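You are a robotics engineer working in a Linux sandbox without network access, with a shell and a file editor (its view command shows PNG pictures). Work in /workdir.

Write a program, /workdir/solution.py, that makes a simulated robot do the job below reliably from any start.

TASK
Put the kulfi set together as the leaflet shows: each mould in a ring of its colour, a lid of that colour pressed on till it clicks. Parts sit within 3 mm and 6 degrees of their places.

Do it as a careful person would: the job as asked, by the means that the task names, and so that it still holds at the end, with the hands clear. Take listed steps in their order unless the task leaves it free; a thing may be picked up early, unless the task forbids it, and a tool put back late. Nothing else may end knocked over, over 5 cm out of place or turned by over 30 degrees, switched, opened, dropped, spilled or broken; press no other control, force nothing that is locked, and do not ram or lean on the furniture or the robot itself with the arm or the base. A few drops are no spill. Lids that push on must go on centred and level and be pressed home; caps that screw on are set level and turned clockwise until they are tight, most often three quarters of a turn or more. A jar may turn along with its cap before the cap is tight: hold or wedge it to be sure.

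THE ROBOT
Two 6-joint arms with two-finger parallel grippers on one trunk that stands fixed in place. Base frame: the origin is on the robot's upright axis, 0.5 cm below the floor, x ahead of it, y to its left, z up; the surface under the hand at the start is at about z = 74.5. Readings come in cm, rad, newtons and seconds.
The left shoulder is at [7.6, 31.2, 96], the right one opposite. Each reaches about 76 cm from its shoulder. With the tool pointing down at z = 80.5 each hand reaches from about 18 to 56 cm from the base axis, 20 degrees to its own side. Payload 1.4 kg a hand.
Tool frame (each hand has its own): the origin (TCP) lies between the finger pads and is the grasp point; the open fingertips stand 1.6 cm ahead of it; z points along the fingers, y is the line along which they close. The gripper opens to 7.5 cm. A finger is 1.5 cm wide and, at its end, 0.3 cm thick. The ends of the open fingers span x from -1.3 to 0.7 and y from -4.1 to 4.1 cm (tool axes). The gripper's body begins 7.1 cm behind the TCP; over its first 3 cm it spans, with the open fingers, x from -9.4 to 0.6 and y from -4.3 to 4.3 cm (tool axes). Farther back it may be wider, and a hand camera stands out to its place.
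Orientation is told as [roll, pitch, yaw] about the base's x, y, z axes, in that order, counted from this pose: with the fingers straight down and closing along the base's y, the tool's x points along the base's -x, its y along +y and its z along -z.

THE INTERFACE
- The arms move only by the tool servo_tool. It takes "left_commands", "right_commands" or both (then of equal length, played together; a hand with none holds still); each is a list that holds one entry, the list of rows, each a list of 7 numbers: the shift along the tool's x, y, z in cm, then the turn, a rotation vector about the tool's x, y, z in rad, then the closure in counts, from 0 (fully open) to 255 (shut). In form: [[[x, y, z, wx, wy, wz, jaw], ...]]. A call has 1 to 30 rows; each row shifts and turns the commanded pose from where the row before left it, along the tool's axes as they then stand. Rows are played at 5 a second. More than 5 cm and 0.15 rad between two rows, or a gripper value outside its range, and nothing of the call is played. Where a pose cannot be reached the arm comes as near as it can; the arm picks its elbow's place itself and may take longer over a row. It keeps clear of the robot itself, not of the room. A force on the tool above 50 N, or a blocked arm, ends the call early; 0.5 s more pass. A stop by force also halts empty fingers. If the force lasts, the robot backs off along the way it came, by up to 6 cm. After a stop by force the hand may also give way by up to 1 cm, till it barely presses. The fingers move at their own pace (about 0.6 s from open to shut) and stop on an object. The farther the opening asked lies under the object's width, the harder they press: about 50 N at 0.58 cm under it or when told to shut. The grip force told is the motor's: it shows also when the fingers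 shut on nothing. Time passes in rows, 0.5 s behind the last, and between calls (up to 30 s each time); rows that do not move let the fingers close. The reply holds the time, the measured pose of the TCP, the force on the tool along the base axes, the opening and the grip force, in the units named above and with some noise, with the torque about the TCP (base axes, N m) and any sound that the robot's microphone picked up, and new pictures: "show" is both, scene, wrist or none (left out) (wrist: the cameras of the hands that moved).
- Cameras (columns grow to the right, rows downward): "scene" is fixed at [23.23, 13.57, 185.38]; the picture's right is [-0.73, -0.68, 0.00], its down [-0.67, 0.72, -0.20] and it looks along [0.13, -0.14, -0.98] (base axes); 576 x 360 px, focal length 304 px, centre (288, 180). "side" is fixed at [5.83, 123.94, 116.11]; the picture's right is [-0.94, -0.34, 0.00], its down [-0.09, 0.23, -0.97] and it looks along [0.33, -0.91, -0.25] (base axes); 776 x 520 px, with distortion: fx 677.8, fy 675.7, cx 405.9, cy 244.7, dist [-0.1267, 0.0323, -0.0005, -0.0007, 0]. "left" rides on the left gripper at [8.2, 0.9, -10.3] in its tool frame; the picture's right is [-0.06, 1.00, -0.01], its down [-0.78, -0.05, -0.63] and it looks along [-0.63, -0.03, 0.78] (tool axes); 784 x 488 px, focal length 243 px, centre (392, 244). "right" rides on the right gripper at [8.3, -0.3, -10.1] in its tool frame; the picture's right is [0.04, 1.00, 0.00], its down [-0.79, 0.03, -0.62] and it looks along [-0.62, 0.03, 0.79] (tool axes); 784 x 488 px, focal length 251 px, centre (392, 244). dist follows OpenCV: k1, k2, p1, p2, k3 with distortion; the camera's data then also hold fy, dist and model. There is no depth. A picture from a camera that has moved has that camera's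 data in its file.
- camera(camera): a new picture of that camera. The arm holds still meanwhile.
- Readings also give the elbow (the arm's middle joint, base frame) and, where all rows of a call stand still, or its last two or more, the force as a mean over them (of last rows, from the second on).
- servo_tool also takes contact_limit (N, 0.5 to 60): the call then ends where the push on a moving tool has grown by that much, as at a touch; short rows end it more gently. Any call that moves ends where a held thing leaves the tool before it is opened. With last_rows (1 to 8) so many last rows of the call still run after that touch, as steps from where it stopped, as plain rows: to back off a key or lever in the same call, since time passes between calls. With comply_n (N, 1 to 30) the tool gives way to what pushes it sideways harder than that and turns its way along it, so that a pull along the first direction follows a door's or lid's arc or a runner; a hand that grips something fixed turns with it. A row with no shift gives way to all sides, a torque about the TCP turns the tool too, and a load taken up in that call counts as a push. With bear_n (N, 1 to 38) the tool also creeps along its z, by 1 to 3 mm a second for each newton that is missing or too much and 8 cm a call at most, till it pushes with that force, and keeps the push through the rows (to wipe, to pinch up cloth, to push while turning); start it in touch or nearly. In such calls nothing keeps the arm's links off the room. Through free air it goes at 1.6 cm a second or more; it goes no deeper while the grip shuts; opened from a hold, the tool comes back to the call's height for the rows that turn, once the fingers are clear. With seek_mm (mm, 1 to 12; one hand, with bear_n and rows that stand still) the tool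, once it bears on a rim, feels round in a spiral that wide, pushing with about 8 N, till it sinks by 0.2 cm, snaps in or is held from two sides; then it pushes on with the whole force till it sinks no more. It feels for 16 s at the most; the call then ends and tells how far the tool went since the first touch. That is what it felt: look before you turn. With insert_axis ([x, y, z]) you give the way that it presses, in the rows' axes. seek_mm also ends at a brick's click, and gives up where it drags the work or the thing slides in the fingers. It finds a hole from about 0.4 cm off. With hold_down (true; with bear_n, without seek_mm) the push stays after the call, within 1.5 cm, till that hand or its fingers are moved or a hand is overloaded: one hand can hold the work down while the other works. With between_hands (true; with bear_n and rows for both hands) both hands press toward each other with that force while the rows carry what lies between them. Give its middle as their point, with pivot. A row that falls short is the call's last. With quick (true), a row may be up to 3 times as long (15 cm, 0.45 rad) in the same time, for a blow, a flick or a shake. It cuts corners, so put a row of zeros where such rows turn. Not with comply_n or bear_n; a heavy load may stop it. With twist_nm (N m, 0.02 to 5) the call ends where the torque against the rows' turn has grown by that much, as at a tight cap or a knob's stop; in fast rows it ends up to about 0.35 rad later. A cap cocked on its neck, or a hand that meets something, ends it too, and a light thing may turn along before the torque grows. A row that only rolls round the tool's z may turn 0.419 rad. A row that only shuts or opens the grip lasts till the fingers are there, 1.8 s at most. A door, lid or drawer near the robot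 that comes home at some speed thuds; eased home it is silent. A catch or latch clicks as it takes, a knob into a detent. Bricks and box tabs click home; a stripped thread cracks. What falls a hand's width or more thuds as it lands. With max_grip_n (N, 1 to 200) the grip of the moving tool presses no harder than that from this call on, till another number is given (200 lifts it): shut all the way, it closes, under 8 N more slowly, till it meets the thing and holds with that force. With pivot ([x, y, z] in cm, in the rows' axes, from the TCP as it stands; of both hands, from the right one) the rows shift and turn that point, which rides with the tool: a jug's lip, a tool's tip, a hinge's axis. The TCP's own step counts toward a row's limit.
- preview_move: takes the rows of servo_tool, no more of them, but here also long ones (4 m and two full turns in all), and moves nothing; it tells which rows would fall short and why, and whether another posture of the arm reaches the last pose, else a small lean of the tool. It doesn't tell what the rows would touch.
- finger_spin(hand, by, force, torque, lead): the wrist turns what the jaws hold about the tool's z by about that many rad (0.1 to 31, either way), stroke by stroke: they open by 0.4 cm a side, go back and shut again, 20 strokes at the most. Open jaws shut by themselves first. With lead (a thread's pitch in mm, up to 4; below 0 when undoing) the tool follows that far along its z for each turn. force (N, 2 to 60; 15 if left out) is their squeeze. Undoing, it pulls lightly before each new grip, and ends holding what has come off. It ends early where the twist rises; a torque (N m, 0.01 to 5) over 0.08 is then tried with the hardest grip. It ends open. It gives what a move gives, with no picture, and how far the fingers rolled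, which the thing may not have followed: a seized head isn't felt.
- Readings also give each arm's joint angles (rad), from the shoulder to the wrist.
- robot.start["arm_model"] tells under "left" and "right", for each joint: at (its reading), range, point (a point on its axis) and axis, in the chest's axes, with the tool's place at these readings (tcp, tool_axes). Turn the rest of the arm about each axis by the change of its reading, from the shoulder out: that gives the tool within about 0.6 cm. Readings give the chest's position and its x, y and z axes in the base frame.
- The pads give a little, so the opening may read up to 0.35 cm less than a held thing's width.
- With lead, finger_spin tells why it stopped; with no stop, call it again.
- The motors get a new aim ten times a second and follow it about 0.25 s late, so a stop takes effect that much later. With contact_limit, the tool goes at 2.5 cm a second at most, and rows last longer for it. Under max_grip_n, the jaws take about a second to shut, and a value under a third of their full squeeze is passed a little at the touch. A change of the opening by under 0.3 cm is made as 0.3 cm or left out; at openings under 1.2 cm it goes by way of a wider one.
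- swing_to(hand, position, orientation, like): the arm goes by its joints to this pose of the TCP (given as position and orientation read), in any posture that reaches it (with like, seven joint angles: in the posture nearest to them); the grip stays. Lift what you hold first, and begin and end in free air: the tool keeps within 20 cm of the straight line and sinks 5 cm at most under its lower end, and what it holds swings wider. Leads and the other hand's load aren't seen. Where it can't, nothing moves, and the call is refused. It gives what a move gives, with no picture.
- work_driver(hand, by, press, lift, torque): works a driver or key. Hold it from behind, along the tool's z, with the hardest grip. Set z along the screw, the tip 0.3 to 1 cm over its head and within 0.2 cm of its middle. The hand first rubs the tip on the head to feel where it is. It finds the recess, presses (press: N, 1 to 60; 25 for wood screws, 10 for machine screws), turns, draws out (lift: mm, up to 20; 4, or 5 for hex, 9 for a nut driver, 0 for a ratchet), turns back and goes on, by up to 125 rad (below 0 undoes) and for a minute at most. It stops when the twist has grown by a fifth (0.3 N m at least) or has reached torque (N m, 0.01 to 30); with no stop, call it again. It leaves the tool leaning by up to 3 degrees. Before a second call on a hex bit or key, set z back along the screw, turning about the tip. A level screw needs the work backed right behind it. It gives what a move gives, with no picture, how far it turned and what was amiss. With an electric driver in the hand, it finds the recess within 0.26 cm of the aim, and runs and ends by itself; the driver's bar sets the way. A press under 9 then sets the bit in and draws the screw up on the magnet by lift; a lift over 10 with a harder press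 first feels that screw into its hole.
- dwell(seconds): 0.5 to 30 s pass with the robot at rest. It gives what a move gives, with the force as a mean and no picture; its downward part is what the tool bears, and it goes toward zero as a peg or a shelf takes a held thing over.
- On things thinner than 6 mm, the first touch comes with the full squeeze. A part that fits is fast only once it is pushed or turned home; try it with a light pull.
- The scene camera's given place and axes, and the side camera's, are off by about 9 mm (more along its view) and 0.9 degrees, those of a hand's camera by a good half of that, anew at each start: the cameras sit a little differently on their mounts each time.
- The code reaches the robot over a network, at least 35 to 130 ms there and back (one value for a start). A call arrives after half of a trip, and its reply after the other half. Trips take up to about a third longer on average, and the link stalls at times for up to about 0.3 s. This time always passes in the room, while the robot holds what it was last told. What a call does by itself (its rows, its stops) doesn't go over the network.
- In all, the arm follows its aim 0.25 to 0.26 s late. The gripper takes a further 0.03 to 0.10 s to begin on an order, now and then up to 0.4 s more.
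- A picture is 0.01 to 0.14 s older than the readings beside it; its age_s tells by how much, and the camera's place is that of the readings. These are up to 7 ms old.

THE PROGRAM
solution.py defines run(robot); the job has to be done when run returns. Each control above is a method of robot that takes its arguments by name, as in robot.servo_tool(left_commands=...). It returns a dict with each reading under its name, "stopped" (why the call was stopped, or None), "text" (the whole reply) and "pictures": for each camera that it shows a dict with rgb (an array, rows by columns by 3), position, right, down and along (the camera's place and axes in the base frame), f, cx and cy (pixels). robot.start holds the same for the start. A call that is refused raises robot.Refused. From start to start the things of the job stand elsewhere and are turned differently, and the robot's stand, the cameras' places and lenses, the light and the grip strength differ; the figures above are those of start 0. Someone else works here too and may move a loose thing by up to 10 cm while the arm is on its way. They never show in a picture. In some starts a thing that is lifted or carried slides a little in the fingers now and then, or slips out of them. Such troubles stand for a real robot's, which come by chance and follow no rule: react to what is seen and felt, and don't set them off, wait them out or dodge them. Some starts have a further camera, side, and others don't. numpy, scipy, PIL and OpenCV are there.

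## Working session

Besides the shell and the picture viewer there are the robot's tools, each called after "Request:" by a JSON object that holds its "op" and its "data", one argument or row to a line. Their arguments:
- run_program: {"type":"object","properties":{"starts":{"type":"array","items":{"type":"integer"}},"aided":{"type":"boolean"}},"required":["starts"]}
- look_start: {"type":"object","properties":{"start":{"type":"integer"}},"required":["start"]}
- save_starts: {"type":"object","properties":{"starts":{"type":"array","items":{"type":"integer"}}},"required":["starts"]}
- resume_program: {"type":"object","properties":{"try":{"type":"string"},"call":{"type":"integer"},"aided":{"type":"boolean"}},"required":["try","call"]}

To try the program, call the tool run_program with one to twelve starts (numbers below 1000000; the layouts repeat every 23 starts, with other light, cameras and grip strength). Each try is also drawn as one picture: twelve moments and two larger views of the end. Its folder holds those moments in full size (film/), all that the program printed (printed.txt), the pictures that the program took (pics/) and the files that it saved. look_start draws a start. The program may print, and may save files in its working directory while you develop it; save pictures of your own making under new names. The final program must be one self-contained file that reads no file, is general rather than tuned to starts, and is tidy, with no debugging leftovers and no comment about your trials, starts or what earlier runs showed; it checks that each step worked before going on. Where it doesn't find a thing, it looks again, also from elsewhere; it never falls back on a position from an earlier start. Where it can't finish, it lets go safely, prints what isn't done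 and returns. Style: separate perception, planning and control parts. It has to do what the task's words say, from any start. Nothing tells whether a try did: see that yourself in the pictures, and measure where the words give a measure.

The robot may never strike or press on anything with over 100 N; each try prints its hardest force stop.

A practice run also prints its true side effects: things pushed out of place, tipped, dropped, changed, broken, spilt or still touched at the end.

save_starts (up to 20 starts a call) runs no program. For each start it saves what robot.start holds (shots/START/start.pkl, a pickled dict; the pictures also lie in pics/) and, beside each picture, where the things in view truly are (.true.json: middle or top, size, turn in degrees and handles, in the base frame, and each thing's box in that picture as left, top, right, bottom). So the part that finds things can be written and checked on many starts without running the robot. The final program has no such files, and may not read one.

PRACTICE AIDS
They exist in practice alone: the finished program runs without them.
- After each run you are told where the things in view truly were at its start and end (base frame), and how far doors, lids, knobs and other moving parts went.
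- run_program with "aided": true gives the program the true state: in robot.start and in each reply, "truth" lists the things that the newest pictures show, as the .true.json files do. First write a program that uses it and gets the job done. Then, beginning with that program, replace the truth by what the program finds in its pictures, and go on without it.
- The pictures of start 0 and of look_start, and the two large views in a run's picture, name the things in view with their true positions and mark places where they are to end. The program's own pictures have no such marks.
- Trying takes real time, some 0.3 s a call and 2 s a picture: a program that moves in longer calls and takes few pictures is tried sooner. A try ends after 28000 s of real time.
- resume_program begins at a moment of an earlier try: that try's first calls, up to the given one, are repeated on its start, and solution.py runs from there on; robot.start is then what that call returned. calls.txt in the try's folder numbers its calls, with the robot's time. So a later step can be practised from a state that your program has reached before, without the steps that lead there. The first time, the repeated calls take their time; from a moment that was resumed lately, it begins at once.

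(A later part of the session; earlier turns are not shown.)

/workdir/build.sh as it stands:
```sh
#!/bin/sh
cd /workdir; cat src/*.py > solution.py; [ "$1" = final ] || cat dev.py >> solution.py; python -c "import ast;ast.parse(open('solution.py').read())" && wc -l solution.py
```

```bash
cd /workdir && grep -v ' mv ' runs/028_start39/trace.txt | awk '$1>=225 && $1<=350' | cut -c1-260; echo; awk '$1>=545 && $1<=600' runs/028_start39/trace.txt | cut -c1-200
```

```text
 228     glide [ 0.06  0.02  0.03  0.22  0.11 -0.23] 
 229    track cam [-0.44 -0.06  0.29  0.06  0.01 -0.12] tgt [ 41.53 -20.96  73.88] 77/98 77/98
 237     glide [ 0.   -0.04 -0.1   0.22  0.18 -0.23] 
 241    track cam [ 0.72 -0.02  0.43  0.3   0.71 -0.3 ] tgt [47.26 12.15 73.88] 61/61 300/301 load [ 3.37 -0.06  5.9 ] 32.0 73/75 tilt 1.2 0
 249     glide [ 0.7   0.6   1.24  2.21 -1.36  0.15] 
 250    track cam [ 0.63  0.08  0.56  0.17  0.79 -0.58] tgt [47.26 12.13 73.88] 45/45 302/302 load [ 3.28 -0.01  6.  ] 31.3 44/44 tilt 1.9 3
 263     glide [ 0.01  0.04  0.01  0.34 -0.26 -0.01] 
 266    track cam [ 0.81  0.45  0.36 -0.2   0.84 -0.74] tgt [47.38 12.11 74.5 ] 33/35 356/364 lean [-0.   -0.02 -0.06 -0.26  0.17]
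 266    track cam [ 0.79  0.42  0.38 -0.23  0.82 -0.82] tgt [47.39 12.05 74.39] 34/35 359/365 seat [ 0.07 -0.05 -0.17 -0.84 -1.08]
 266 PLAN 1.4s green mould [47.59 26.4 ] left t26 h-17 c0.2 -> left t26 h-68 c0.5  c0.7
 270    track cam [-0.19 -0.16 -0.11 -0.32  0.   -0.08] tgt [47.36 26.42 73.88] 71/89 71/89
 277     glide [ 0.06 -0.03  0.09 -0.27  0.49  0.04] 
 278    track cam [-0.23 -0.24 -0.06 -0.22  0.07  0.13] tgt [47.42 26.43 73.88] 78/97 78/97
 286     glide [ 0.04  0.01 -0.01 -0.33  0.46  0.36] 
 290    track cam [-0.08 -0.14  0.14 -0.64  0.88  0.24] tgt [53.33  4.96 73.88] 54/54 207/228 load [2.62 0.02 6.32] 28.5 71/72 tilt 3.9 1
 299     glide [ 0.09 -0.06 -0.07 -0.51 -1.11  0.29] 
 300    track cam [-0.13 -0.28  0.28 -0.46  0.73  0.33] tgt [53.3   5.05 73.88] 35/35 262/292 load [2.54 0.06 6.43] 27.5 53/53 tilt 0.9 2
 317     glide [-0.14  0.31  0.1   1.73  0.69  0.53] 
 320    track cam [-0.02 -0.25  0.29 -0.49  0.77  0.21] tgt [53.28  5.12 74.5 ] 41/44 298/332 lean [-0.02  0.01 -0.07  0.21  0.41]
 320    track cam [ 0.   -0.26  0.29 -0.48  0.79  0.16] tgt [53.34  4.99 74.4 ] 43/44 298/329 seat [ 0.12  0.11 -0.17  0.49  0.31]
 320 PLAN 1.9s green mould [58.25 34.05] left t46 h4 c1.8 -> left t46 h41 c2.7  c4.4
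 323    track cam [-0.17 -0.21 -0.27  0.26  0.37 -0.06] tgt [58.19 34.24 73.88] 105/115 105/115
 330     glide [-0.05 -0.06  0.04 -0.07 -0.21 -0.11] 
 331    track cam [-0.25 -0.21 -0.16  0.39  0.26  0.06] tgt [58.21 34.17 73.88] 113/121 113/121 REFUTED pink lid [ 0. 44.]
 331 SETBACK a pink lid nearby is not where it was
 335 WORLD True 1.1s s 0.9378 z 73.88 stand [50.48 11.88] -94.3 yl[35.9 -1.5] pl[54.8 49.3] yl[ 65.  -27.2] gl[42.5 46.2] gm[58.2 34.1] gl[ 46.  -30.2] pl[51.9 41.4] []
 335 PLAN 1.9s green mould [58.21 34.08] left t42 h4 c3.1 -> left t42 h41 c2.3  c5.4
 337    track cam [-0.17 -0.35 -0.23  0.02 -0.07  0.14] tgt [58.25 34.13 73.88] 102/118 102/118
 344     glide [-0.03 -0.06 -0.07 -0.34  0.02 -0.18] 
 345    track cam [-0.23 -0.25 -0.15  0.29  0.1   0.07] tgt [58.29 34.19 73.88] 110/115 110/115

 545       mv r 30 [46.72 12.78 91.74] lag [-0.75 -1.06  0.05] F [1 3 1] w 1.31 dq -0.2 -5.0 9.0 -3.2 -0.2 -0.2   
 546       mv r 7 [47.34 13.5  90.42] lag [-0.13 -0.34 -1.27] F [ 0  1 -1] w 1.31 dq -0.2 0.5 1.2 -0.2 -0.2 -0.2   
 547    track cam [ 0.52 -0.04  0.53  0.2   0.85 -0.4 ] tgt [47.28 12.25 74.54] 23/26 310/318 lean [ 0.02 -0.01 -0.02 -0.14 -0.37] load [ 1.09 -0.02  2.6 ] 32.5 28/31 tilt 2.6 2
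 548       mv r 2 [47.93 14.23 92.01] lag [ 0.16 -0.4  -0.62] F [2 2 1] w 1.31 dq -0.2 0.1 1.0 -0.3 0.0 -0.5   
 549       mv r 1 [47.54 14.   90.31] lag [-0.07 -0.62 -1.52] F [6 6 1] w 1.31 dq -0.3 0.7 1.3 0.1 -0.1 -0.5   
 550       mv r 1 [47.53 14.04 90.21] lag [-0.11 -0.73 -1.16] F [-1 -2  0] w 1.31 dq -0.4 0.3 1.2 0.5 -0.1 -0.6   
 551       mv r 1 [47.63 14.35 90.35] lag [-0.05 -0.56 -0.59] F [-1 -1  0] w 1.31 dq -0.2 -0.1 0.9 0.4 -0.2 -0.6   
 552       mv r 1 [47.67 14.45 89.86] lag [ 0.03 -0.42 -0.62] F [6 7 1] w 1.31 dq -0.2 0.4 0.3 0.4 -0.2 -0.5   
 553       mv r 1 [47.44 14.21 88.93] lag [-0.13 -0.55 -1.23] F [4 4 0] w 1.31 dq -0.2 0.6 0.6 0.5 -0.2 -0.5   
 554       mv r 1 [47.51 14.27 88.92] lag [-0.17 -0.56 -0.99] F [ 3  2 -1] w 1.31 dq -0.2 0.2 1.1 0.3 -0.1 -0.4   
 555       mv r 1 [47.56 14.35 88.91] lag [-0.17 -0.51 -0.75] F [-2 -3 -1] w 1.31 dq -0.2 0.1 0.9 0.4 -0.1 -0.4   
 555     glide [ 0.03 -0.04 -0.11  0.26  0.24 -0.15] 
 556    track cam [ 0.39 -0.01  0.52  0.27  0.71 -0.36] tgt [47.25 12.3  74.55] 16/21 330/347 lean [ 0.01 -0.   -0.02 -0.13 -0.13] load [ 1.1  -0.01  2.59] 32.7 24/27 tilt 0.2 0
 557       mv r 1 [47.52 14.31 87.86] lag [-0.19 -0.47 -1.05] F [3 3 0] w 1.31 dq -0.1 0.5 0.8 0.3 -0.1 -0.4   
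 558       mv r 1 [47.53 14.26 87.39] lag [-0.19 -0.48 -1.07] F [3 4 0] w 1.31 dq -0.2 0.4 0.8 0.4 -0.1 -0.4   
 559       mv r 1 [47.61 14.38 87.34] lag [-0.12 -0.36 -0.82] F [1 3 0] w 1.31 dq -0.1 0.5 0.4 0.3 -0.1 -0.3   
 560       mv r 1 [47.58 14.39 87.26] lag [-0.1  -0.27 -0.61] F [0 1 1] w 1.31 dq -0.0 0.3 0.4 0.3 -0.1 -0.3   
 561       mv r 1 [47.71 14.44 87.31] lag [ 0.07 -0.12 -0.3 ] F [5 6 1] w 1.31 dq -0.1 0.3 -0.3 0.3 -0.0 -0.3   
 562       mv r 1 [47.66 14.34 87.3 ] lag [ 0.13 -0.09 -0.04] F [2 3 2] w 1.31 dq -0.1 0.3 -0.5 0.4 -0.0 -0.3   
 563       mv r 1 [47.68 14.29 87.27] lag [ 0.26 -0.06  0.2 ] F [3 3 4] w 1.31 dq -0.3 -0.0 -0.5 0.1 -0.0 -0.3   
 564       mv r 1 [47.69 14.43 87.3 ] lag [0.4  0.16 0.48] F [3 3 3] w 1.31 dq -0.2 0.2 -1.3 0.3 -0.1 -0.4   
 565       mv r 1 [47.53 14.31 87.3 ] lag [0.36 0.18 0.74] F [3 2 2] w 1.31 dq -0.1 -0.5 -0.3 -0.5 -0.1 -0.4   
 566       mv r 1 [47.48 14.31 87.31] lag [0.38 0.29 1.  ] F [5 4 5] w 1.31 dq -0.1 -0.7 -0.2 -0.7 0.1 -0.3   
 567       mv r 1 [47.55 14.31 87.32] lag [0.49 0.4  1.27] F [4 5 4] w 1.31 dq 0.0 -0.9 -0.4 -0.8 -0.0 -0.3   
 567     glide [-0.16 -0.21 -0.86 -2.33  2.65  0.06] HIGH
 568       mv r 7 [47.06 13.66 91.57] lag [-0.   -0.25 -0.48] F [-2 -3 -1] w 1.31 dq -0.1 -0.5 1.9 -1.2 -0.0 -0.4   
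 569    track cam [ 0.35  0.08  0.54  0.32  0.77 -0.37] tgt [47.26 12.27 74.58] 31/35 319/329 lean [ 0.02 -0.01  0.01 -0.12 -0.38] load [ 1.09 -0.    2.63] 32.8 48/51 tilt 0.9 1
 569    track cam [ 0.35  0.08  0.54  0.31  0.79 -0.36] tgt [47.21 12.16 74.51] 34/37 322/332 seat [ 0.13 -0.04 -0.06 -1.03 -2.43] load [ 1.09 -0.    2.63] 32.8 48/51 tilt 0.9 1
 570       mv r 8 [47.17 13.64 91.57] lag [-0.28 -0.43 -0.11] F [-2 -2  0] w 1.31 dq -0.1 -1.1 1.9 -0.0 -0.1 -0.0   
 571    track cam [ 0.42  0.08  0.52  0.18  0.78 -0.39] tgt [47.3  12.28 74.56] 34/34 326/333 lean [ 0.02  0.   -0.01  0.06 -0.44] load [ 1.12 -0.02  2.58] 33.0 46/49 tilt 1.9 1
 572       mv r 2 [47.73 14.27 90.78] lag [-0.17 -0.34 -0.68] F [4 5 0] w 1.31 dq -0.0 -0.6 2.2 -0.8 0.1 -0.2   
 573       mv r 1 [47.73 14.01 89.49] lag [-0.08 -0.55 -1.37] F [5 6 2] w 1.31 dq -0.2 0.4 1.5 -0.3 -0.1 -0.2   
 574       mv r 1 [47.62 14.24 89.37] lag [-0.14 -0.45 -1.24] F [4 4 1] w 1.31 dq -0.2 0.2 1.7 -0.5 -0.0 -0.3   
 575       mv r 1 [47.65 14.26 89.27] lag [-0.12 -0.42 -1.09] F [3 3 0] w 1.31 dq -0.2 0.3 1.1 0.0 -0.0 -0.3   
 576       mv r 1 [47.55 14.13 88.79] lag [-0.21 -0.54 -1.32] F [4 4 0] w 1.31 dq -0.2 0.2 1.8 -0.4 -0.0 -0.3   
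 576     glide [ 0.1   0.11 -0.04  0.76 -0.33 -0.12] 
 577    track cam [ 0.43  0.04  0.62  0.2   1.   -0.4 ] tgt [47.29 12.28 74.57] 19/19 325/339 lean [ 0.02 -0.    0.   -0.04 -0.39] load [ 1.11 -0.02  2.58] 32.6 21/24 tilt 0.7 0
 578       mv r 1 [47.57 14.2  88.26] lag [-0.16 -0.47 -1.16] F [4 4 0] w 1.31 dq -0.2 0.3 1.3 -0.2 -0.0 -0.3   
 579       mv r 1 [47.47 14.21 87.71] lag [-0.22 -0.44 -1.18] F [5 4 1] w 1.31 dq -0.1 0.4 1.2 -0.1 -0.0 -0.3   
 580       mv r 1 [47.51 14.15 87.31] lag [-0.21 -0.47 -1.21] F [2 3 0] w 1.31 dq -0.2 0.4 1.1 0.1 -0.0 -0.2   
 581       mv r 1 [47.61 14.21 87.22] lag [-0.12 -0.42 -1.05] F [4 4 1] w 1.31 dq -0.2 0.4 0.9 0.0 -0.0 -0.2   
 582       mv r 1 [47.53 14.24 86.94] lag [-0.15 -0.35 -1.08] F [3 2 0] w 1.31 dq -0.1 0.7 0.4 0.2 -0.0 -0.3   
 583       mv r 1 [47.53 14.23 86.76] lag [-0.14 -0.31 -1.01] F [3 4 0] w 1.31 dq -0.1 0.8 -0.0 0.4 -0.0 -0.2   
 584       mv r 1 [47.58 14.25 86.64] lag [-0.09 -0.29 -0.88] F [3 3 0] w 1.31 dq -0.1 0.8 -0.1 0.5 -0.0 -0.2   
 585       mv r 1 [47.6  14.25 86.63] lag [-0.07 -0.29 -0.64] F [4 4 1] w 1.31 dq -0.2 0.6 -0.1 0.5 -0.0 -0.2   
 586       mv r 1 [47.62 14.2  86.66] lag [-0.05 -0.34 -0.36] F [6 7 1] w 1.31 dq -0.2 0.0 0.4 0.4 -0.0 -0.1   
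 587       mv r 1 [47.55 14.28 86.6 ] lag [-0.12 -0.26 -0.17] F [3 3 2] w 1.31 dq -0.1 -0.1 0.2 0.5 -0.0 -0.1   
 587     glide [-0.06 -0.15 -0.08 -0.11  0.4  -0.  ] 
 588       mv r 2 [47.45 14.16 86.42] lag [0.6  0.47 1.73] F [-2 -2  4] w 1.31 dq -0.1 -1.8 0.9 -2.0 0.1 -0.1   
 589       mv r 2 [47.36 14.2  86.29] lag [1.27 1.3  3.61] F [-3 -3  5] w 1.31 dq -0.1 -3.3 0.5 -3.4 -0.0 -0.1   
 590       mv r 2 [47.53 14.09 86.2 ] lag [2.16 2.06 5.45] F [-1  0  7] w 1.31 dq -0.2 -4.6 -0.3 -4.7 0.0 -0.1   
 591       mv r 2 [47.42 14.21 86.02] lag [2.97 3.01 7.12] F [-2 -2 12] w 1.31 dq -0.2 -6.1 -0.4 -6.5 -0.0 -0.1   
 592       mv r 2 [47.35 14.21 85.83] lag [3.77 3.99 8.68] F [-5 -4 13] w 1.31 dq -0.1 -6.5 -2.5 -6.4 -0.0 -0.1   
 593       mv r 2 [47.29 14.36 85.74] lag [ 4.54  5.15 10.27] F [ 0  0 18] w 1.31 dq 0.2 -7.8 -3.5 -7.6 0.0 -0.0   
 594       mv r 2 [47.36 14.15 85.49] lag [ 5.44  6.11 11.59] F [-2 -2 21] w 1.31 dq 0.1 -9.4 -3.3 -9.4 0.1 0.0  snap 
 594   !! None snap
 595       mv r 7 [47.5  14.17 86.39] lag [-0.17 -0.37 -0.38] F [-2 -2  1] w 1.31 dq -0.2 -0.3 0.9 0.1 -0.2 -0.2   
 595     press 1
 596       mv r 3 [47.58 14.11 86.48] lag [-0.09 -0.43 -0.29] F [3 2 2] w 3.71 dq -0.3 -0.4 0.9 0.1 -0.2 -0.2   
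 597       mv r 8 [47.62 14.31 94.38] lag [-0.05 -0.23  0.61] F [-5 -6 -2] w 3.71 dq -0.2 -3.7 6.0 -3.5 -0.2 -0.2   
 598    track cam [ 0.4   0.02  0.49  0.26  0.74 -0.35] tgt [47.32 12.37 82.05] 26/26 328/335 lean [-0.01  0.01  0.03  0.05  0.16]
 598    track cam [ 0.38  0.02  0.49  0.25  0.78 -0.33] tgt [47.34 12.4  82.03] 26/26 327/334 seat [-0.04  0.04  0.04 -0.01  0.37]
 598    track cam [ 0.38  0.03  0.5   0.25  0.79 -0.32] tgt [47.26 12.37 74.61] 25/26 326/334 seat [-0.   -0.02  0.04 -0.58 -0.37]
 598 PLAN 1.3s green lid [42.53 46.18] left t26 h24 c0.3 -> left t26 h-28 c0.1  c0.4
 599       mv r 30 [ 38.68 -48.98 108.09] lag [27.25  1.3   0.09] F [-1  1  0] w 3.71 dq 45.4 29.6 -24.6 -11.2 1.1 -0.6   
 600       mv r 14 [ 11.42 -50.82 108.23] lag [-0.01 -0.54  0.23] F [1 0 2] w 3.71 dq -0.4 0.7 -1.0 -0.3 -0.2 -0.8   
```

```bash
cd /workdir && cat src/d_plan.py
```

```text
# ======================================================================================
# Planning
# ======================================================================================

@dataclass(frozen=True)
class Handling:
    """How a part is taken and set down."""
    height: float        # where on its axis it is gripped
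    depth: float         # how far the fingertips reach past that place
    width: float         # its width there
    room: float          # extra opening to take it
    release: float       # extra opening to let it go
    force: float         # squeeze in N
    play: float          # how far off the middle it may enter its seat
    hover: float         # how far over the grip, or the seat, the hand looks first


BY_THE_NECK = Handling(height=6.9, depth=1.0, width=2 * MOULD_RADIUS, room=2.0, release=1.5,
                       force=20, play=0.25, hover=7)
BY_THE_KNOB = Handling(height=2.05, depth=0.4, width=2 * KNOB_RADIUS, room=2.2, release=2.4,
                       force=40, play=0.11, hover=6)
BY_THE_BRIM = Handling(height=0.5, depth=0.7, width=2 * LID_RADIUS, room=2.0, release=2.0,
                       force=20, play=0.3, hover=7)

FINGERTIP = np.array([-0.1, 0.0, 1.55])
TILTS = np.array([8, 14, 20, 26, 32, 37, 42, 46, 50, 56, 62]) * DEG
STRAY_TILTS = np.arange(-160, 161, 6) * DEG
TWISTS = np.array([0, 12, -12, 25, -25, 40, -40, 55, -55, 72, -72, 90, -90]) * DEG
RELAY_COST, HIGHEST_COST = 3.0, 80.0

# Poses high over the table: bearing outward, distance from the arm's foot, height, tilt, twist.
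PARKED = (75, 21, 108, 24, 0)
LOOKOUTS = [(45, 30, 107, 22, -50), (0, 40, 107, 25, 10), (-10, 24, 107, 28, 0), (-26, 34, 107, 23, 35)]

# The hand as balls (x, y, z, radius) in tool axes; a finger's y counts outward from its pad.
FINGER_BALLS = np.array(
    [(x, 0.15, 1.3, 0.25) for x in (0.3, -0.5)] + [(x, 0.3, -0.4, 0.35) for x in (0.2, -1, -2)]
    + [(x, 0.55, -2.2, 0.6) for x in (0.1, -1.7, -3.3)] + [(x, 1, -4.3, 1) for x in (-0.4, -2.4, -4.3)]
    + [(x, 1.2, -6.6, 1.3) for x in (0, -2.8, -5.6, -8.3)])
PALM_BALLS = np.array(
    [(x, y, -8.8, 1.8) for x in (-1.1, -4.4, -7.7) for y in (-2.8, 0, 2.8)]
    + [(-4.4, 0, z, 4) for z in (-13, -17, -21, -25)] + [(-10, 0, -16.6, 4)]
    + [(x, 0, -12.5, 1.2) for x in (2, 5)])


def high_pose(arm, spec):
    angle, radius, height, tilt, twist = spec
    return arm.chain.polar(arm.side * angle * DEG, radius, height, tilt * DEG, arm.side * twist * DEG)


def handling_of(part):
    if part.kind == "mould":
        return BY_THE_NECK
    return BY_THE_KNOB if lean_of(part.frame) < 55 * DEG else BY_THE_BRIM


def grip_pose(world, handling, frame, heading, tilt):
    """The tool's pose that holds a part; heading and tilt count as if the part stood upright."""
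    rotation = hand_turn(heading, tilt)
    place = UP * handling.height * world.scale - rotation @ (FINGERTIP - UP * handling.depth)
    return pose(swing(UP, frame[:3, 2]), frame[:3, 3]) @ pose(rotation, place)


def tilt_in_hand(part):
    """The hand's tilt at which the part that it holds is upright."""
    return np.arctan2(-part.rest[0, 2], -part.rest[2, 2])


def carrying_pose(held, goal, rotation):
    """The tool's pose, turned about like this, that brings the held part onto the goal."""
    rotation = swing(rotation @ held[:3, 2], goal[:3, 2]) @ rotation
    return pose(rotation, goal[:3, 3] - rotation @ held[:3, 3])


class Room:
    """Rates how near an arm, its hand and its load come to everything else."""

    def __init__(self, world, arm, width, spare=(), load=None):
        self.world, self.arm = world, arm
        self.solids = [(inverse(body.frame), profile[:, 0].max(), profile[0, 1], profile[-1, 1])
                       for body in world.bodies
                       if body.kind != "ring" and body not in spare and world.table in body.lineage()
                       for profile in world.profiles(body)]
        balls = [PALM_BALLS, [[*apply(arm.mount, [0, 0, -1.2]), 2.2]]]
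        balls += [np.column_stack([on_finger(FINGER_BALLS[:, :3], side, width), FINGER_BALLS[:, 3]])
                  for side in (-1, 1)]
        if load:
            rims = apply(load.rest, lathe(world.profiles(load)[0], 8))
            balls.append(np.column_stack([rims, np.full(len(rims), 0.2)]))
        self.balls = np.vstack(balls)
        self.to_stand, self.level = inverse(world.stand.frame), world.level

    def gaps(self, points):
        """Each point's distance from the table, the stand and the parts."""
        def outside(*excess):
            return np.linalg.norm(np.maximum(excess, 0), axis=0) + np.minimum(np.max(excess, axis=0), 0)

        box = abs(apply(self.to_stand, points)) - np.r_[STAND_HALF, STAND_HEIGHT] * self.world.scale
        gaps = np.minimum(points[..., 2] - self.level, outside(*np.moveaxis(box, -1, 0)))
        for to_solid, radius, low, high in self.solids:
            x, y, z = np.moveaxis(apply(to_solid, points), -1, 0)
            gaps = np.minimum(gaps, outside(np.hypot(x, y) - radius, low - z, z - high))
        return gaps

    def cost(self, postures, margin):
        """Zero where all of these joint postures keep the margin, and more the less they do."""
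        centres = []
        for joints in postures:
            links = self.arm.chain.chain(joints)[1]
            centres.append(np.vstack([apply(self.arm.true_pose(joints), self.balls[:, :3]),
                                      np.linspace(links[2], links[3], 6)]))
        centres, radii = np.array(centres), np.r_[self.balls[:, 3], [3.5] * 6]
        margin = np.reshape(margin, (-1, 1))
        tight = max(0.0, 1 - ((self.gaps(centres) - radii) / margin).min())
        crowded = np.maximum(0, margin + 1 + radii - self.world.clutter.clearance(centres)).max(0)
        return 30 * tight ** 3 + 4 * tight + 0.3 * crowded.max() ** 2 + 0.05 * (crowded ** 2).sum()


@dataclass
class Stance:
    """How an arm holds a part that has the pose `frame`."""
    cost: float
    arm: object
    handling: Handling
    frame: np.ndarray = None
    heading: float = None
    tilt: float = None

    def grip(self, world, frame):
        return grip_pose(world, self.handling, frame, self.heading, self.tilt)


def awkwardness(rotation, outward):
    """How far a hand's attitude is from the one that suits an arm reaching out this way."""
    heading = bearing(np.cross(rotation[:, 1], UP))
    ahead, _, up = turn(-UP * heading) @ rotation[:, 2]
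    tilt, twist = np.arctan2(ahead, -up) / DEG, ((heading - outward) / DEG + 180) % 360 - 180
    if not -43 < tilt < 66 or abs(twist) > 115 or abs(rotation[2, 1]) > 0.55:
        return np.inf
    return 0.4 * ((tilt - 20) / 14) ** 2 + 0.5 * (twist / 45) ** 2 + 10 * rotation[2, 1] ** 2


def alike(one, other):
    near = np.linalg.norm((one - other)[:2, 3]) < 3
    return near and np.linalg.norm(twist_between(one, other)[3:]) < 15 * DEG


def stances(world, arms, handling, frame, spare, tilts=TILTS):
    """For each arm and tilt, the best way to take or set down a part that has this pose."""
    in_stand = any(world.stand in body.lineage() for body in spare)
    width = handling.width * world.scale + (handling.release if in_stand else handling.room)
    best = {}
    for arm in arms:
        room, outward = Room(world, arm, width, spare), bearing(frame[:3, 3] - arm.chain.foot)
        headings = outward + TWISTS
        if lean_of(frame) > 15 * DEG:
            headings = bearing(frame[:3, 2]) + np.r_[TWISTS[:5], TWISTS[:5] + np.pi]
        if lean_of(frame) > 160 * DEG:
            headings = np.arange(0, 360, 20) * DEG
        for tilt, heading in itertools.product(tilts, headings):
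            grip = grip_pose(world, handling, frame, heading, tilt)
            cost = awkwardness(grip[:3, :3], outward) + sum(alike(grip, bad) for bad in world.mishaps)
            least = best[arm, tilt].cost if (arm, tilt) in best else HIGHEST_COST
            low = arm.reach(grip) if cost < least else None
            high = None if low is None else arm.reach(shifted(grip, UP * handling.hover), low)
            if high is not None:
                cost += 16 * max(0.0, 0.8 - min(low[2], high[2])) ** 2
                cost += room.cost(np.linspace(low, high, 3), margin=1.4)
                if cost < least:
                    best[arm, tilt] = Stance(cost, arm, handling, frame, heading, tilt)
    return best


@dataclass
class Transfer:
    """One pick and place, to a seat or, without one, to the table."""
    cost: float = np.inf
    take: Stance = None
    put: Stance = None
    part: Body = None
    seat: Body = None


def cheapest(options):
    return min(options, key=lambda option: option.cost, default=Transfer())


def link(takes, puts, part=None, seat=None, extra=0.0):
    return cheapest(Transfer(takes[key].cost + puts[key].cost + extra, takes[key], puts[key], part, seat)
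                    for key in takes if key in puts)


def free_spots(world, arms, part, distance, count=3):
    """Roomy places on the table at about this distance from the arms' feet."""
    cells = grid_over(np.array([[28.0, -50.0], [58.0, 52.0]]), 2.0).reshape(-1, 2)
    spots = np.column_stack([cells, np.full(len(cells), world.level)])
    room = Room(world, arms[0], 0, [part])
    room.level = -np.inf
    space = np.minimum(room.gaps(spots + UP), world.clutter.clearance(spots + UP))
    distances = np.array([np.linalg.norm(cells - arm.chain.foot[:2], axis=1) for arm in arms])
    merit = np.minimum(space, 8) - 0.2 * abs(distances - distance).max(0) - 99 * (space < 4.5)
    chosen = []
    while len(chosen) < count and merit.max() > -50:
        chosen.append(spots[merit.argmax()])
        merit[np.linalg.norm(spots - chosen[-1], axis=1) < 7] = -99
    return chosen


def plan_seating(world, arms, parts, seat):
    """The best move toward filling a seat: straight there, or first to where a better grip is had."""
    there = [body for body in world.bodies if seat in body.lineage()]
    handling = handling_of(parts[0])
    puts = stances(world, arms, handling, seat.frame @ world.seat(parts[0].kind), there)
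    takes = {part: stances(world, arms, handling, part.frame, there if part.seated else [part])
             for part in parts}
    options = [link(takes[part], puts, part, seat) for part in parts]
    if cheapest(options).cost > RELAY_COST + cheapest(puts.values()).cost and not parts[0].seated:
        for part in parts:
            for spot in free_spots(world, arms, part, distance=43):
                between = stances(world, arms, handling, pose(position=spot), [part])
                onward = RELAY_COST + link(between, puts).cost
                options.append(link(takes[part], between, part, extra=onward))
    return cheapest(options)


def plan_setting_down(world, arm, handling, part, takes):
    """The best move that leaves a part upright on the table, or lying so that it can be righted."""
    def ways(lean, tilts):
        for spot in free_spots(world, [arm], part, distance=34):
            outward = bearing(spot - arm.chain.foot)
            for heading in outward + np.arange(0, 360 if lean else 1, 60) * DEG:
                frame = shifted(world.resting_pose(part.kind, heading, lean), spot)
                yield stances(world, [arm], handling, frame, [part], tilts)

    def righting(takes):
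        return cheapest(link(takes, puts, part, extra=2 * (lean / (30 * DEG)) ** 2)
                        for lean, puts in rights)

    tilts = {*STRAY_TILTS, *(tilt for _, tilt in takes)}
    rights = []
    for lean in RIGHTING_LEANS[part.kind]:
        if righting(takes).cost > 2 * RELAY_COST:
            rights += [(lean, puts) for puts in ways(lean, tilts)]
    options = [righting(takes)]
    if options[0].cost > 6 * RELAY_COST:
        options += [link(takes, lying, part, extra=RELAY_COST + min(righting(lying).cost, 40))
                    for lying in ways(LYING_LEAN[part.kind], tilts)]
    return cheapest(options)


def plan_righting(world, arms, part):
    handling = handling_of(part)
    takes = {arm: stances(world, [arm], handling, part.frame, [part], STRAY_TILTS) for arm in arms}
    return cheapest(plan_setting_down(world, arm, handling, part, takes[arm])
                    for arm in arms if takes[arm])


def plan_held(world, arm, handling, part, seat):
    """Where to take a part that is already in the hand: to the seat if that is easy, else aside."""
    tilt = tilt_in_hand(part)
    takes = {(arm, tilt): Stance(0.0, arm, handling)}
    if seat and handling is not BY_THE_BRIM:
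        puts = stances(world, [arm], handling, seat.frame @ world.seat(part.kind), [seat], [tilt])
        if cheapest(puts.values()).cost < 4 * RELAY_COST:
            return link(takes, puts, part, seat)
    return plan_setting_down(world, arm, handling, part, takes)


def plan_route(world, arm, goal):
    """Joint postures that lead to the goal posture, over or around whatever is in the way."""
    def raised(joints, height):
        tool = arm.chain.tool(joints)
        for rise, tilt in itertools.product(np.arange(height - tool[2, 3], 1, -4), (0, 12, 24)):
            lifted = arm.chain.reach(nudged(tool, np.r_[UP * rise, -tilt * DEG * tool[:3, 1]]), joints)
            if lifted is not None:
                return lifted
        return joints

    def drawn_in(joints, height):
        angle = bearing(arm.chain.tool(joints)[:3, 3] - arm.chain.foot)
        return arm.chain.reach(arm.chain.polar(angle, 26, height, 28 * DEG))

    def filled(corners):
        postures = [corners[0]]
        for start, end in zip(corners, corners[1:]):
            way = twist_between(arm.chain.tool(start), arm.chain.tool(end))
            count = max(np.linalg.norm(way[:3]) / 2.2, np.linalg.norm(way[3:]) / 0.08,
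                        abs(end - start).max() / 0.1)
            postures += list(np.linspace(start, end, int(np.ceil(count)) + 1)[1:])
        return postures

    if world.clutter is None:
        return filled([arm.joints, goal])
    room = Room(world, arm, max(arm.width, arm.opening), load=world.load_of(arm.tool))
    routes = [(0.0, [])]
    for rise in (14, 19, 24, 30, 36):
        height = world.level + rise
        ends = raised(arm.joints, height), raised(goal, height)
        inner = drawn_in(arm.joints, height), drawn_in(goal, height)
        routes += [(0.02 * rise, ends), (0.3 + 0.02 * rise, [ends[0], *inner, ends[1]])]
        routes += [(0.2 + 0.02 * rise, [ends[0], corner, ends[1]]) for corner in inner]
    best, least = None, np.inf
    for effort, corners in sorted(routes, key=lambda route: route[0]):
        if effort < least and all(corner is not None for corner in corners):
            postures = filled([arm.joints, *corners, goal])
            places = np.array([arm.chain.tool(joints)[:3, 3] for joints in postures])
            from_ends = np.linalg.norm(places[:, None] - places[[0, -1]], axis=2).min(1)
            cost = effort + room.cost(postures, np.minimum(3.5, 1.5 + 0.3 * from_ends))
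            if cost < least:
                best, least = postures, cost
    return best


@dataclass(frozen=True)
class Step:
    """A part to be put on a seat or, without one, to be stood up on the table."""
    kind: str
    colour: str
    seat: Body = None

    def __str__(self):
        return f"a {self.colour} {self.kind} " + (f"is not home on its {self.seat.kind}" if self.seat
                                                  else "lies astray")


def open_steps(world):
    """What is left to do: tidy up, then the leaflet's order, moulds from left to right, then lids."""
    steps = [Step(part.kind, part.colour) for part in world.loose() if part.stray]
    rings = world.of("ring")
    moulds = [world.load_of(ring) for ring in rings]
    steps += [Step("mould", ring.colour, ring) for ring, mould in zip(rings, moulds)
              if mould is None or mould.askew]
    for mould in moulds:
        lid = mould and world.load_of(mould)
        if mould and not mould.askew and not (lid and lid.clicked):
            steps.append(Step("lid", mould.colour, mould))
    return steps


def parts_for(world, step):
    """The part that is on the step's seat already, or else the loose ones that would do."""
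    if step.seat and world.load_of(step.seat):
        return [world.load_of(step.seat)]
    return [part for part in world.loose()
            if part.sort == (step.kind, step.colour) and part.stray == (not step.seat)]
```

```bash
cd /workdir && ./build.sh final && python - <<'E'
import ast,re,collections
s=open('solution.py').read()
t=ast.parse(s)
names=collections.Counter(re.findall(r'[A-Za-z_]\w*',s))
defs=[n.name for n in ast.walk(t) if isinstance(n,(ast.FunctionDef,ast.ClassDef))]
defs+=[n.id for n in ast.walk(t) if isinstance(n,ast.Name) and isinstance(n.ctx,ast.Store)]
defs+=[n.attr for n in ast.walk(t) if isinstance(n,ast.Attribute) and isinstance(n.ctx,ast.Store)]
defs+=[n.arg for n in ast.walk(t) if isinstance(n,ast.arg)]
print(sorted({d for d in defs if names[d]<2}))
for f in ast.walk(t):
    if isinstance(f,ast.FunctionDef):
        loads={n.id for n in ast.walk(f) if isinstance(n,ast.Name) and isinstance(n.ctx,ast.Load)}
        st={n.id for n in ast.walk(f) if isinstance(n,ast.Name) and isinstance(n.ctx,ast.Store)}|{a.arg for a in f.args.args}
        u=st-loads-{'_','self'}
        if u: print(f.name,u)
print(max(len(l) for l in s.split('\n')))
E
grep -nE "truth|open\(|pickle|environ|trial|earlier|debug|TODO" solution.py; python -m pyflakes solution.py 2>&1 | head -3
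```

```text
1864 solution.py
['run']
106
python3.13: No module named pyflakes
```

```bash
cd /workdir && sed -n 1,380p src/c_see.py
```

```text
# ======================================================================================
# Perception: pictures and edges
# ======================================================================================

def sample(image, pixels):
    """The image's values at any array of (column, row) places; zero outside of it."""
    flat = np.clip(pixels.reshape(-1, 2), -9, 9999).astype(np.float32)
    count = len(flat)
    padded = np.resize(flat, (count // 512 + 1, 512, 2))
    values = cv2.remap(image, padded, None, cv2.INTER_LINEAR)
    return values.reshape(-1, *image.shape[2:])[:count].reshape(*pixels.shape[:-1], *image.shape[2:])


def camera_pose(picture):
    axes = np.column_stack([picture["right"], picture["down"], picture["along"]])
    return pose(Rotation.from_matrix(axes).as_matrix(), picture["position"])


class Shot:
    """A picture, its camera's pose, and how much each pixel looks like each sort of body.

    The camera hangs on a carrier node, which is what a fit corrects.
    """

    def __init__(self, picture, carrier, mount=pose()):
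        self.carrier, self.mount = carrier, mount
        self.focal = picture["f"]
        self.centre = np.array([picture["cx"], picture["cy"]]) - 0.5
        rgb = np.asarray(picture["rgb"], np.float32) / 255
        pixels = rgb[::4, ::4].reshape(-1, 3)
        grey = pixels[(pixels.min(1) > 0.72 * pixels.max(1)) & (pixels.max(1) > 0.12)]
        cast = np.median(grey / grey.mean(1, keepdims=True), axis=0) if len(grey) else 1
        self.rgb = rgb / cast
        self.light = self.rgb ** 2.2
        hue, saturation, value = cv2.split(
            cv2.cvtColor(cv2.GaussianBlur(self.rgb, (0, 0), 0.7), cv2.COLOR_RGB2HSV))
        saturation = saturation * value / (value + 0.02)
        self.likeness = {}
        for colour, (middle, band, least) in COLOURS.items():
            in_band = ramp(-abs((hue - middle + 180) % 360 - 180), -band - 4, -band + 4)
            solid, pale = (np.float32(in_band * ramp(saturation, limit - 0.08, limit + 0.08))
                           for limit in (least, RING_SATURATION[colour]))
            self.likeness |= {(kind, colour): pale if kind == "ring" else solid for kind in PROFILES}
        self.lit = (value > 0.09).astype(np.float32)
        self.clear = np.zeros(hue.shape, np.float32)
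        self.clear[3:-3, 3:-3] = 1

    @property
    def frame(self):
        return self.carrier.frame @ self.mount

    def pixels(self, seen):
        return self.centre + self.focal * seen[..., :2] / np.maximum(seen[..., 2:], 1e-3)

    def project(self, points):
        return self.pixels(apply(inverse(self.frame), points))

    def blot(self, mask, points, margin=1):
        """Set the mask to zero where the points' convex hull shows."""
        seen = apply(inverse(self.frame), points)
        if seen[:, 2].min() > 1:
            hull = cv2.convexHull(np.round(self.pixels(seen)).astype(np.int32))
            cv2.fillConvexPoly(mask, hull, 0)
            if margin:
                cv2.polylines(mask, [hull], True, 0, 2 * margin)

    def hide_gripper(self, width):
        self.clear[3:-3, 3:-3] = 1
        body = np.array(list(itertools.product((-9.4, 1.4), (-6.2, 6.2), (-6.5, -12))))
        fingers = [on_finger(np.vstack([FINGER_EDGE, FINGER_ROOT]), side, width) for side in (-1, 1)]
        for points in (body, *fingers):
            self.blot(self.clear, apply(self.carrier.frame, points), margin=3)


def find_edges(likeness, rgb, pixels, normals, reach):
    """How far along each normal the likeness steps down, and whether it does so at all."""
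    steps = np.arange(-reach - 3, reach + 3.01, 0.5)
    lines = sample(likeness, pixels[:, None] + steps[:, None] * normals[:, None])
    kernel = np.float32([[1, 1, 1, 1, 1, 0.5, 0, -0.5, -1, -1, -1, -1, -1]]) / 5.5
    drops, steps = cv2.filter2D(lines, -1, kernel)[:, 6:-6], steps[6:-6]
    best = np.argmax(drops * (1 - 0.4 * (steps / reach) ** 2), axis=1)
    rough, found = steps[best], drops[np.arange(len(best)), best] > 0.5
    offsets, fine = rough, np.arange(-2.5, 2.51, 0.25)
    for _ in range(2):
        lines = sample(rgb, pixels[:, None] + (offsets[:, None] + fine)[..., None] * normals[:, None])
        contrast = lines[:, :3].mean(1) - lines[:, -3:].mean(1)
        slope = np.maximum(np.einsum("nkc,nc->nk", -np.diff(lines, axis=1), contrast), 0) ** 2
        offsets = offsets + slope @ (fine[1:] - 0.125) / (slope.sum(1) + 1e-20)
    return np.where(offsets > rough - 2, offsets, rough), found


@dataclass
class Outline:
    """Points along the part of a piece's outline that should show as an edge."""
    body: Body
    points: np.ndarray
    pixels: np.ndarray
    normals: np.ndarray


COMPASS = lathe([(1, 0)], 24)[:, :2]


def trace(points, seen, pixels, spacing=3.0):
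    """Evenly spaced points and outward normals round the points' convex hull in a picture."""
    first = cv2.convexHull(pixels.astype(np.float32), returnPoints=False)[:, 0]
    second = np.roll(first, -1)
    sides = pixels[second] - pixels[first]
    lengths = np.linalg.norm(sides, axis=1) + 1e-9
    starts = np.r_[0, np.cumsum(lengths)]
    stops = np.linspace(0, starts[-1], int(np.clip(starts[-1] / spacing, 16, 160)), endpoint=False)
    side = np.searchsorted(starts, stops, "right") - 1
    a, b, share = first[side], second[side], (stops - starts[side]) / lengths[side]
    share = share * seen[a, 2] / (share * seen[a, 2] + (1 - share) * seen[b, 2])
    return points[a] + share[:, None] * (points[b] - points[a]), unit(sides[side, ::-1] * [1, -1])


def outlines(world, shot):
    """The edges that the shot should show: not hidden, and not against the body's own colour."""
    camera = shot.frame
    to_camera = inverse(camera)
    pieces, held = [], [body for body in world.bodies if shot.carrier in body.lineage()]
    for body in world.bodies:
        frame = body.frame
        distance = np.linalg.norm((frame - camera)[:2, 3]) - 2 * MOULD_RADIUS * (body in held)
        for profile in world.profiles(body):
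            points = apply(frame, lathe(profile))
            seen = apply(to_camera, points)
            if seen[:, 2].min() > 2:
                pixels = shot.pixels(seen)
                pieces.append((body, distance, (pixels @ COMPASS.T).max(0), points, seen, pixels))
    beside_stand = shot.clear.copy()
    shot.blot(beside_stand, world.stand_corners())
    stand_distance = np.linalg.norm((world.stand.place - camera[:3, 3])[:2])
    result = []
    for body, distance, extent, *projected in pieces:
        points, normals = trace(*projected)
        pixels = shot.pixels(apply(to_camera, points))
        behind_stand = body.parent is world.table and distance > stand_distance
        shows = sample(beside_stand if behind_stand else shot.clear, pixels) > 0.99
        if body in held:
            shows &= sample(shot.lit, pixels - 3 * normals) > 0.5
        covers = [e for b, d, e, *_ in pieces
                  if e is not extent and (b.colour == body.colour or d < distance)]
        if covers and shows.any():
            shows &= ((pixels @ COMPASS.T)[:, None] > np.array(covers) + 2).any(2).all(1)
        if shows.any():
            result.append(Outline(body, points[shows], pixels[shows], normals[shows]))
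    return result


def measure(shot, outline, reach):
    return find_edges(shot.likeness[outline.body.sort], shot.light,
                      outline.pixels, outline.normals, reach)


def evidence(world, shots):
    """For each body and the stand, with what it carries: edge points that are met, and are due."""
    counts = {node: np.zeros(2) for node in (*world.bodies, world.stand)}
    for shot in shots:
        for outline in outlines(world, shot):
            offsets, found = measure(shot, outline, 3)
            for node in counts.keys() & outline.body.lineage():
                counts[node] += [np.sum(found & (abs(offsets) < 1.5)), len(found)]
    return counts


def merit(count):
    return count[0] / (count[1] + 8)


def confirmed(count, share=0.55):
    return count[1] >= 10 and count[0] > share * count[1]


def refuted(count):
    return count[1] >= 20 and count[0] < 0.3 * count[1]


# ======================================================================================
# Perception: fitting the world to pictures
# ======================================================================================

def best_twist(score, doubts, rounds=4, tries=400):
    """Random search for the best twist and its score; the score takes turn matrices and shifts."""
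    random, best = np.random.default_rng(0), np.zeros(6)
    for shrink in 0.5 ** np.arange(rounds):
        twists = best + shrink * np.asarray(doubts) * random.normal(size=(tries, 6))
        twists[0] = best
        scores = score(Rotation.from_rotvec(twists[:, 3:]).as_matrix(), twists[:, None, :3])
        best = twists[np.argmax(scores)]
    return best, scores.max()


def align(world, shot, doubts, rounds=3):
    """Roughly move a shot's carrier till the outlines fall on their colours; tell what share does."""
    camera, to_carrier = shot.frame, inverse(shot.carrier.frame)
    probes = {}
    for outline in outlines(world, shot):
        if shot.carrier not in outline.body.lineage():
            outward = 0.4 * outline.normals[::3] @ camera[:3, :2].T
            pair = np.stack([outline.points[::3] - outward, outline.points[::3] + outward], axis=1)
            probes.setdefault(outline.body.sort, []).append(apply(to_carrier, pair.reshape(-1, 3)))

    def score(turns, shifts):
        total, count = np.zeros(len(turns)), 2
        for sort, points in probes.items():
            seen = apply(inverse(shot.mount), (np.concatenate(points) - shifts) @ turns)
            values = sample(shot.likeness[sort], shot.pixels(seen))
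            total += (values[:, ::2] * (1 - values[:, 1::2] / 1.3)).sum(1)
            count += values.shape[1] / 2
        return total / count

    twist, share = best_twist(score, doubts, rounds)
    shot.carrier.slack += np.linalg.lstsq(shot.carrier.basis, twist, rcond=None)[0]
    return share


def adjust(world, shots, nodes, reaches, scale_doubt=0.0):
    """Move the given nodes, and perhaps the set's size, till the outlines lie on the edges."""
    slacks = list({id(node.slack): node.slack for node in nodes}.values())
    ends = np.cumsum([len(slack) for slack in slacks])
    columns = {id(slack): np.arange(end - len(slack), end) for slack, end in zip(slacks, ends)}
    size = ends[-1] + 1
    for reach in reaches:
        noise = max(0.6, reach / 3)
        normal = np.eye(size)
        pull = -np.concatenate([*slacks, [(world.scale - 1) / scale_doubt if scale_doubt else 0]])
        for shot in shots:
            camera = shot.frame
            for outline in outlines(world, shot):
                offsets, found = measure(shot, outline, reach)
                seen = apply(inverse(camera), outline.points)
                depthward = -(outline.normals * seen[:, :2]).sum(1) / seen[:, 2]
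                gradient = (np.column_stack([outline.normals, depthward])
                            * shot.focal / seen[:, 2:]) @ camera[:3, :3].T
                lineage = outline.body.lineage()
                growth = (outline.points - world.root(outline.body).place) * scale_doubt / world.scale
                blocks, where = [(gradient * growth).sum(1, keepdims=True)], [[size - 1]]
                for node in set(lineage) ^ set(shot.carrier.lineage()):
                    if id(node.slack) in columns:
                        frame = node.frame
                        push = gradient @ frame[:3, :3] * (1 if node in lineage else -1)
                        lever = apply(inverse(frame), outline.points)
                        blocks.append(np.hstack([push, np.cross(lever, push)]) @ node.basis)
                        where.append(columns[id(node.slack)])
                jacobian, where = np.hstack(blocks), np.concatenate(where)
                weights = found / (noise + offsets ** 2 / (4 * noise)) ** 2
                normal[np.ix_(where, where)] += jacobian.T @ (jacobian * weights[:, None])
                pull[where] += jacobian.T @ (weights * offsets)
        step = np.linalg.solve(normal, pull)
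        for slack in slacks:
            slack += step[columns[id(slack)]]
        world.resize(world.scale + step[-1] * scale_doubt)


def refit(world, shot, body):
    """Fit a loosened body from starts far beyond its doubts, and keep the best of the fits."""
    def attempt(start):
        body.slack = start
        adjust(world, [shot], [body], (10, 6, 3, 2))
        return merit(evidence(world, [shot])[body]) - 0.01 * np.linalg.norm(body.slack), body.slack

    best = attempt(np.zeros(6))
    for _ in range(2):
        if best[0] < 0.75:
            fits = [attempt(best[1] + size * way) for size in (-6, -3, 3, 6) for way in np.eye(5, 6)]
            best = max(best, *fits, key=lambda fit: fit[0])
    body.slack = best[1]


def find_mount(shots, width):
    """The hand camera's true pose in the tool's axes, from where the fingers show in its pictures."""
    shade = np.mean([np.log(shot.rgb.mean(2) + 0.03) for shot in shots], axis=0)
    soft, brightness = cv2.GaussianBlur(shade, (0, 0), 2), np.dstack([np.exp(shade)] * 3)
    lens, told = shots[0], shots[0].mount
    along = np.concatenate([i + np.arange(1, n) / n for i, n in enumerate((15, 5, 3, 9, 11))])
    points, ahead = (
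        np.concatenate([on_finger(np.column_stack(
            [np.interp(along + side * lead, np.arange(6), c) for c in FINGER_EDGE.T]), side, width)
            for side in (-1, 1)]) for lead in (0, 0.02))

    def view(mount):
        pixels = lens.pixels(apply(inverse(mount), points))
        return pixels, unit((lens.pixels(apply(inverse(mount), ahead)) - pixels)[:, ::-1] * [1, -1])

    def contrast(_, shifts):
        pixels, outward = lens.pixels(apply(inverse(told), points - shifts)), 3 * view(told)[1]
        return (sample(soft, pixels + outward) - sample(soft, pixels - outward)).mean(1)

    doubts = np.array([0.5] * 3 + [0.5 * DEG] * 3)
    twist, _ = best_twist(contrast, [0.6] * 3 + [0] * 3, tries=1500)
    for reach in (5, 3, 2, 2, 2):
        pixels, normals = view(nudged(told, twist))
        offsets, found = find_edges(-2 * shade, brightness, pixels, normals, reach)
        jacobian = np.column_stack([((view(nudged(told, twist + step))[0] - pixels) * normals).sum(1)
                                    for step in 1e-4 * np.eye(6)]) / 1e-4
        weights = found / (0.4 + offsets ** 2 / reach ** 2) ** 2
        twist = twist + np.linalg.solve(
            jacobian.T @ (jacobian * weights[:, None]) + np.diag(doubts ** -2),
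            jacobian.T @ (weights * offsets) - twist * doubts ** -2)
    return nudged(told, twist)


# ======================================================================================
# Perception: finding things
# ======================================================================================

SEARCH_STEP = 0.5
SEARCH_GRID = grid_over(WORK_AREA, SEARCH_STEP)
PROBE_COMPASS = lathe([(1, 0)], 12)[:, :2]


def blot_bodies(world, shot, mask, margin):
    for body in world.bodies:
        for profile in world.profiles(body):
            shot.blot(mask, apply(body.frame, lathe(profile, 16)), margin)


def shape_scores(shots, masks, sort, profile, origins, axes):
    """How well a coloured body of revolution explains the shots at each of many poses, up to 1."""
    radii, heights = profile.T
    axes = np.broadcast_to(axes, origins.shape)[:, None]
    total, count = np.zeros(len(origins)), np.full(len(origins), 2.0)
    for shot, mask in zip(shots, masks):
        camera = shot.frame
        rays = origins + axes[:, 0] * heights.mean() - camera[:3, 3]
        across = unit(np.cross(rays, axes[:, 0] + 1e-3))
        outward = PROBE_COMPASS @ np.stack([across, unit(np.cross(rays, across))], axis=1)
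        axial = (outward * axes).sum(2, keepdims=True)
        radial = outward - axial * axes
        rim = np.argmax(axial * heights + np.linalg.norm(radial, axis=2, keepdims=True) * radii, axis=2)
        edge = origins[:, None] + heights[rim, None] * axes + radii[rim, None] * unit(radial)
        pixel_size = np.linalg.norm(rays, axis=1, keepdims=True) / shot.focal
        margin = np.maximum(0.42, 1.5 * pixel_size)[:, None]
        inside, outside = shot.project(edge - margin * outward), shot.project(edge + margin * outward)
        weights = sample(mask, inside) * sample(mask, outside) * abs(unit(rays)[:, 2:])
        likeness = shot.likeness[sort]
        total += (weights * (sample(likeness, inside) - sample(likeness, outside))).sum(1)
        count += weights.sum(1)
    return total / count


def score_map(world, shots, masks, sort, profile, rest=pose()):
    """The shape's score in each cell of the table, lying as rest says."""
    cells = np.dstack([SEARCH_GRID, np.full(SEARCH_GRID.shape[:2], world.level)])
    middles = cells + apply(rest, UP * profile[:, 1].mean())
    votes, voters = 0, 0
    for shot in shots:
        pixels = shot.project(middles)
        nearby = cv2.dilate(shot.likeness[sort], np.ones((15, 15), np.uint8))
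        votes, voters = votes + sample(nearby, pixels), voters + sample(shot.clear, pixels)
    likely = votes > 0.4 * voters + 0.1
    scores = np.zeros(likely.shape, np.float32)
    if likely.any():
        scores[likely] = shape_scores(shots, masks, sort, profile,
                                      cells[likely] + rest[:3, 3], rest[:3, 2])
    return scores


def search_near(world, shots, masks, body, spread):
    """Move a loosened body to where its shape shows best, within so many times its doubts."""
    random, base = np.random.default_rng(0), body.parent.frame @ body.rest
    for shrink in 0.5 ** np.arange(5):
        slacks = body.slack + shrink * spread * random.normal(size=(1200, 6))
        slacks[0] = body.slack
        twists = slacks @ body.basis.T
        axes = Rotation.from_rotvec(twists[:, 3:]).apply(UP) @ base[:3, :3].T
        scores = shape_scores(shots, masks, body.sort, world.profiles(body)[0],
                              apply(base, twists[:, :3]), axes)
        body.slack = slacks[np.argmax(scores - 0.01 * np.linalg.norm(slacks, axis=1))]
    return body


def find_stand(world, shots):
    """Search the table for the pattern of rings, with whatever is known to sit in them."""
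    masks, rings = [shot.clear for shot in shots], world.of("ring")
```

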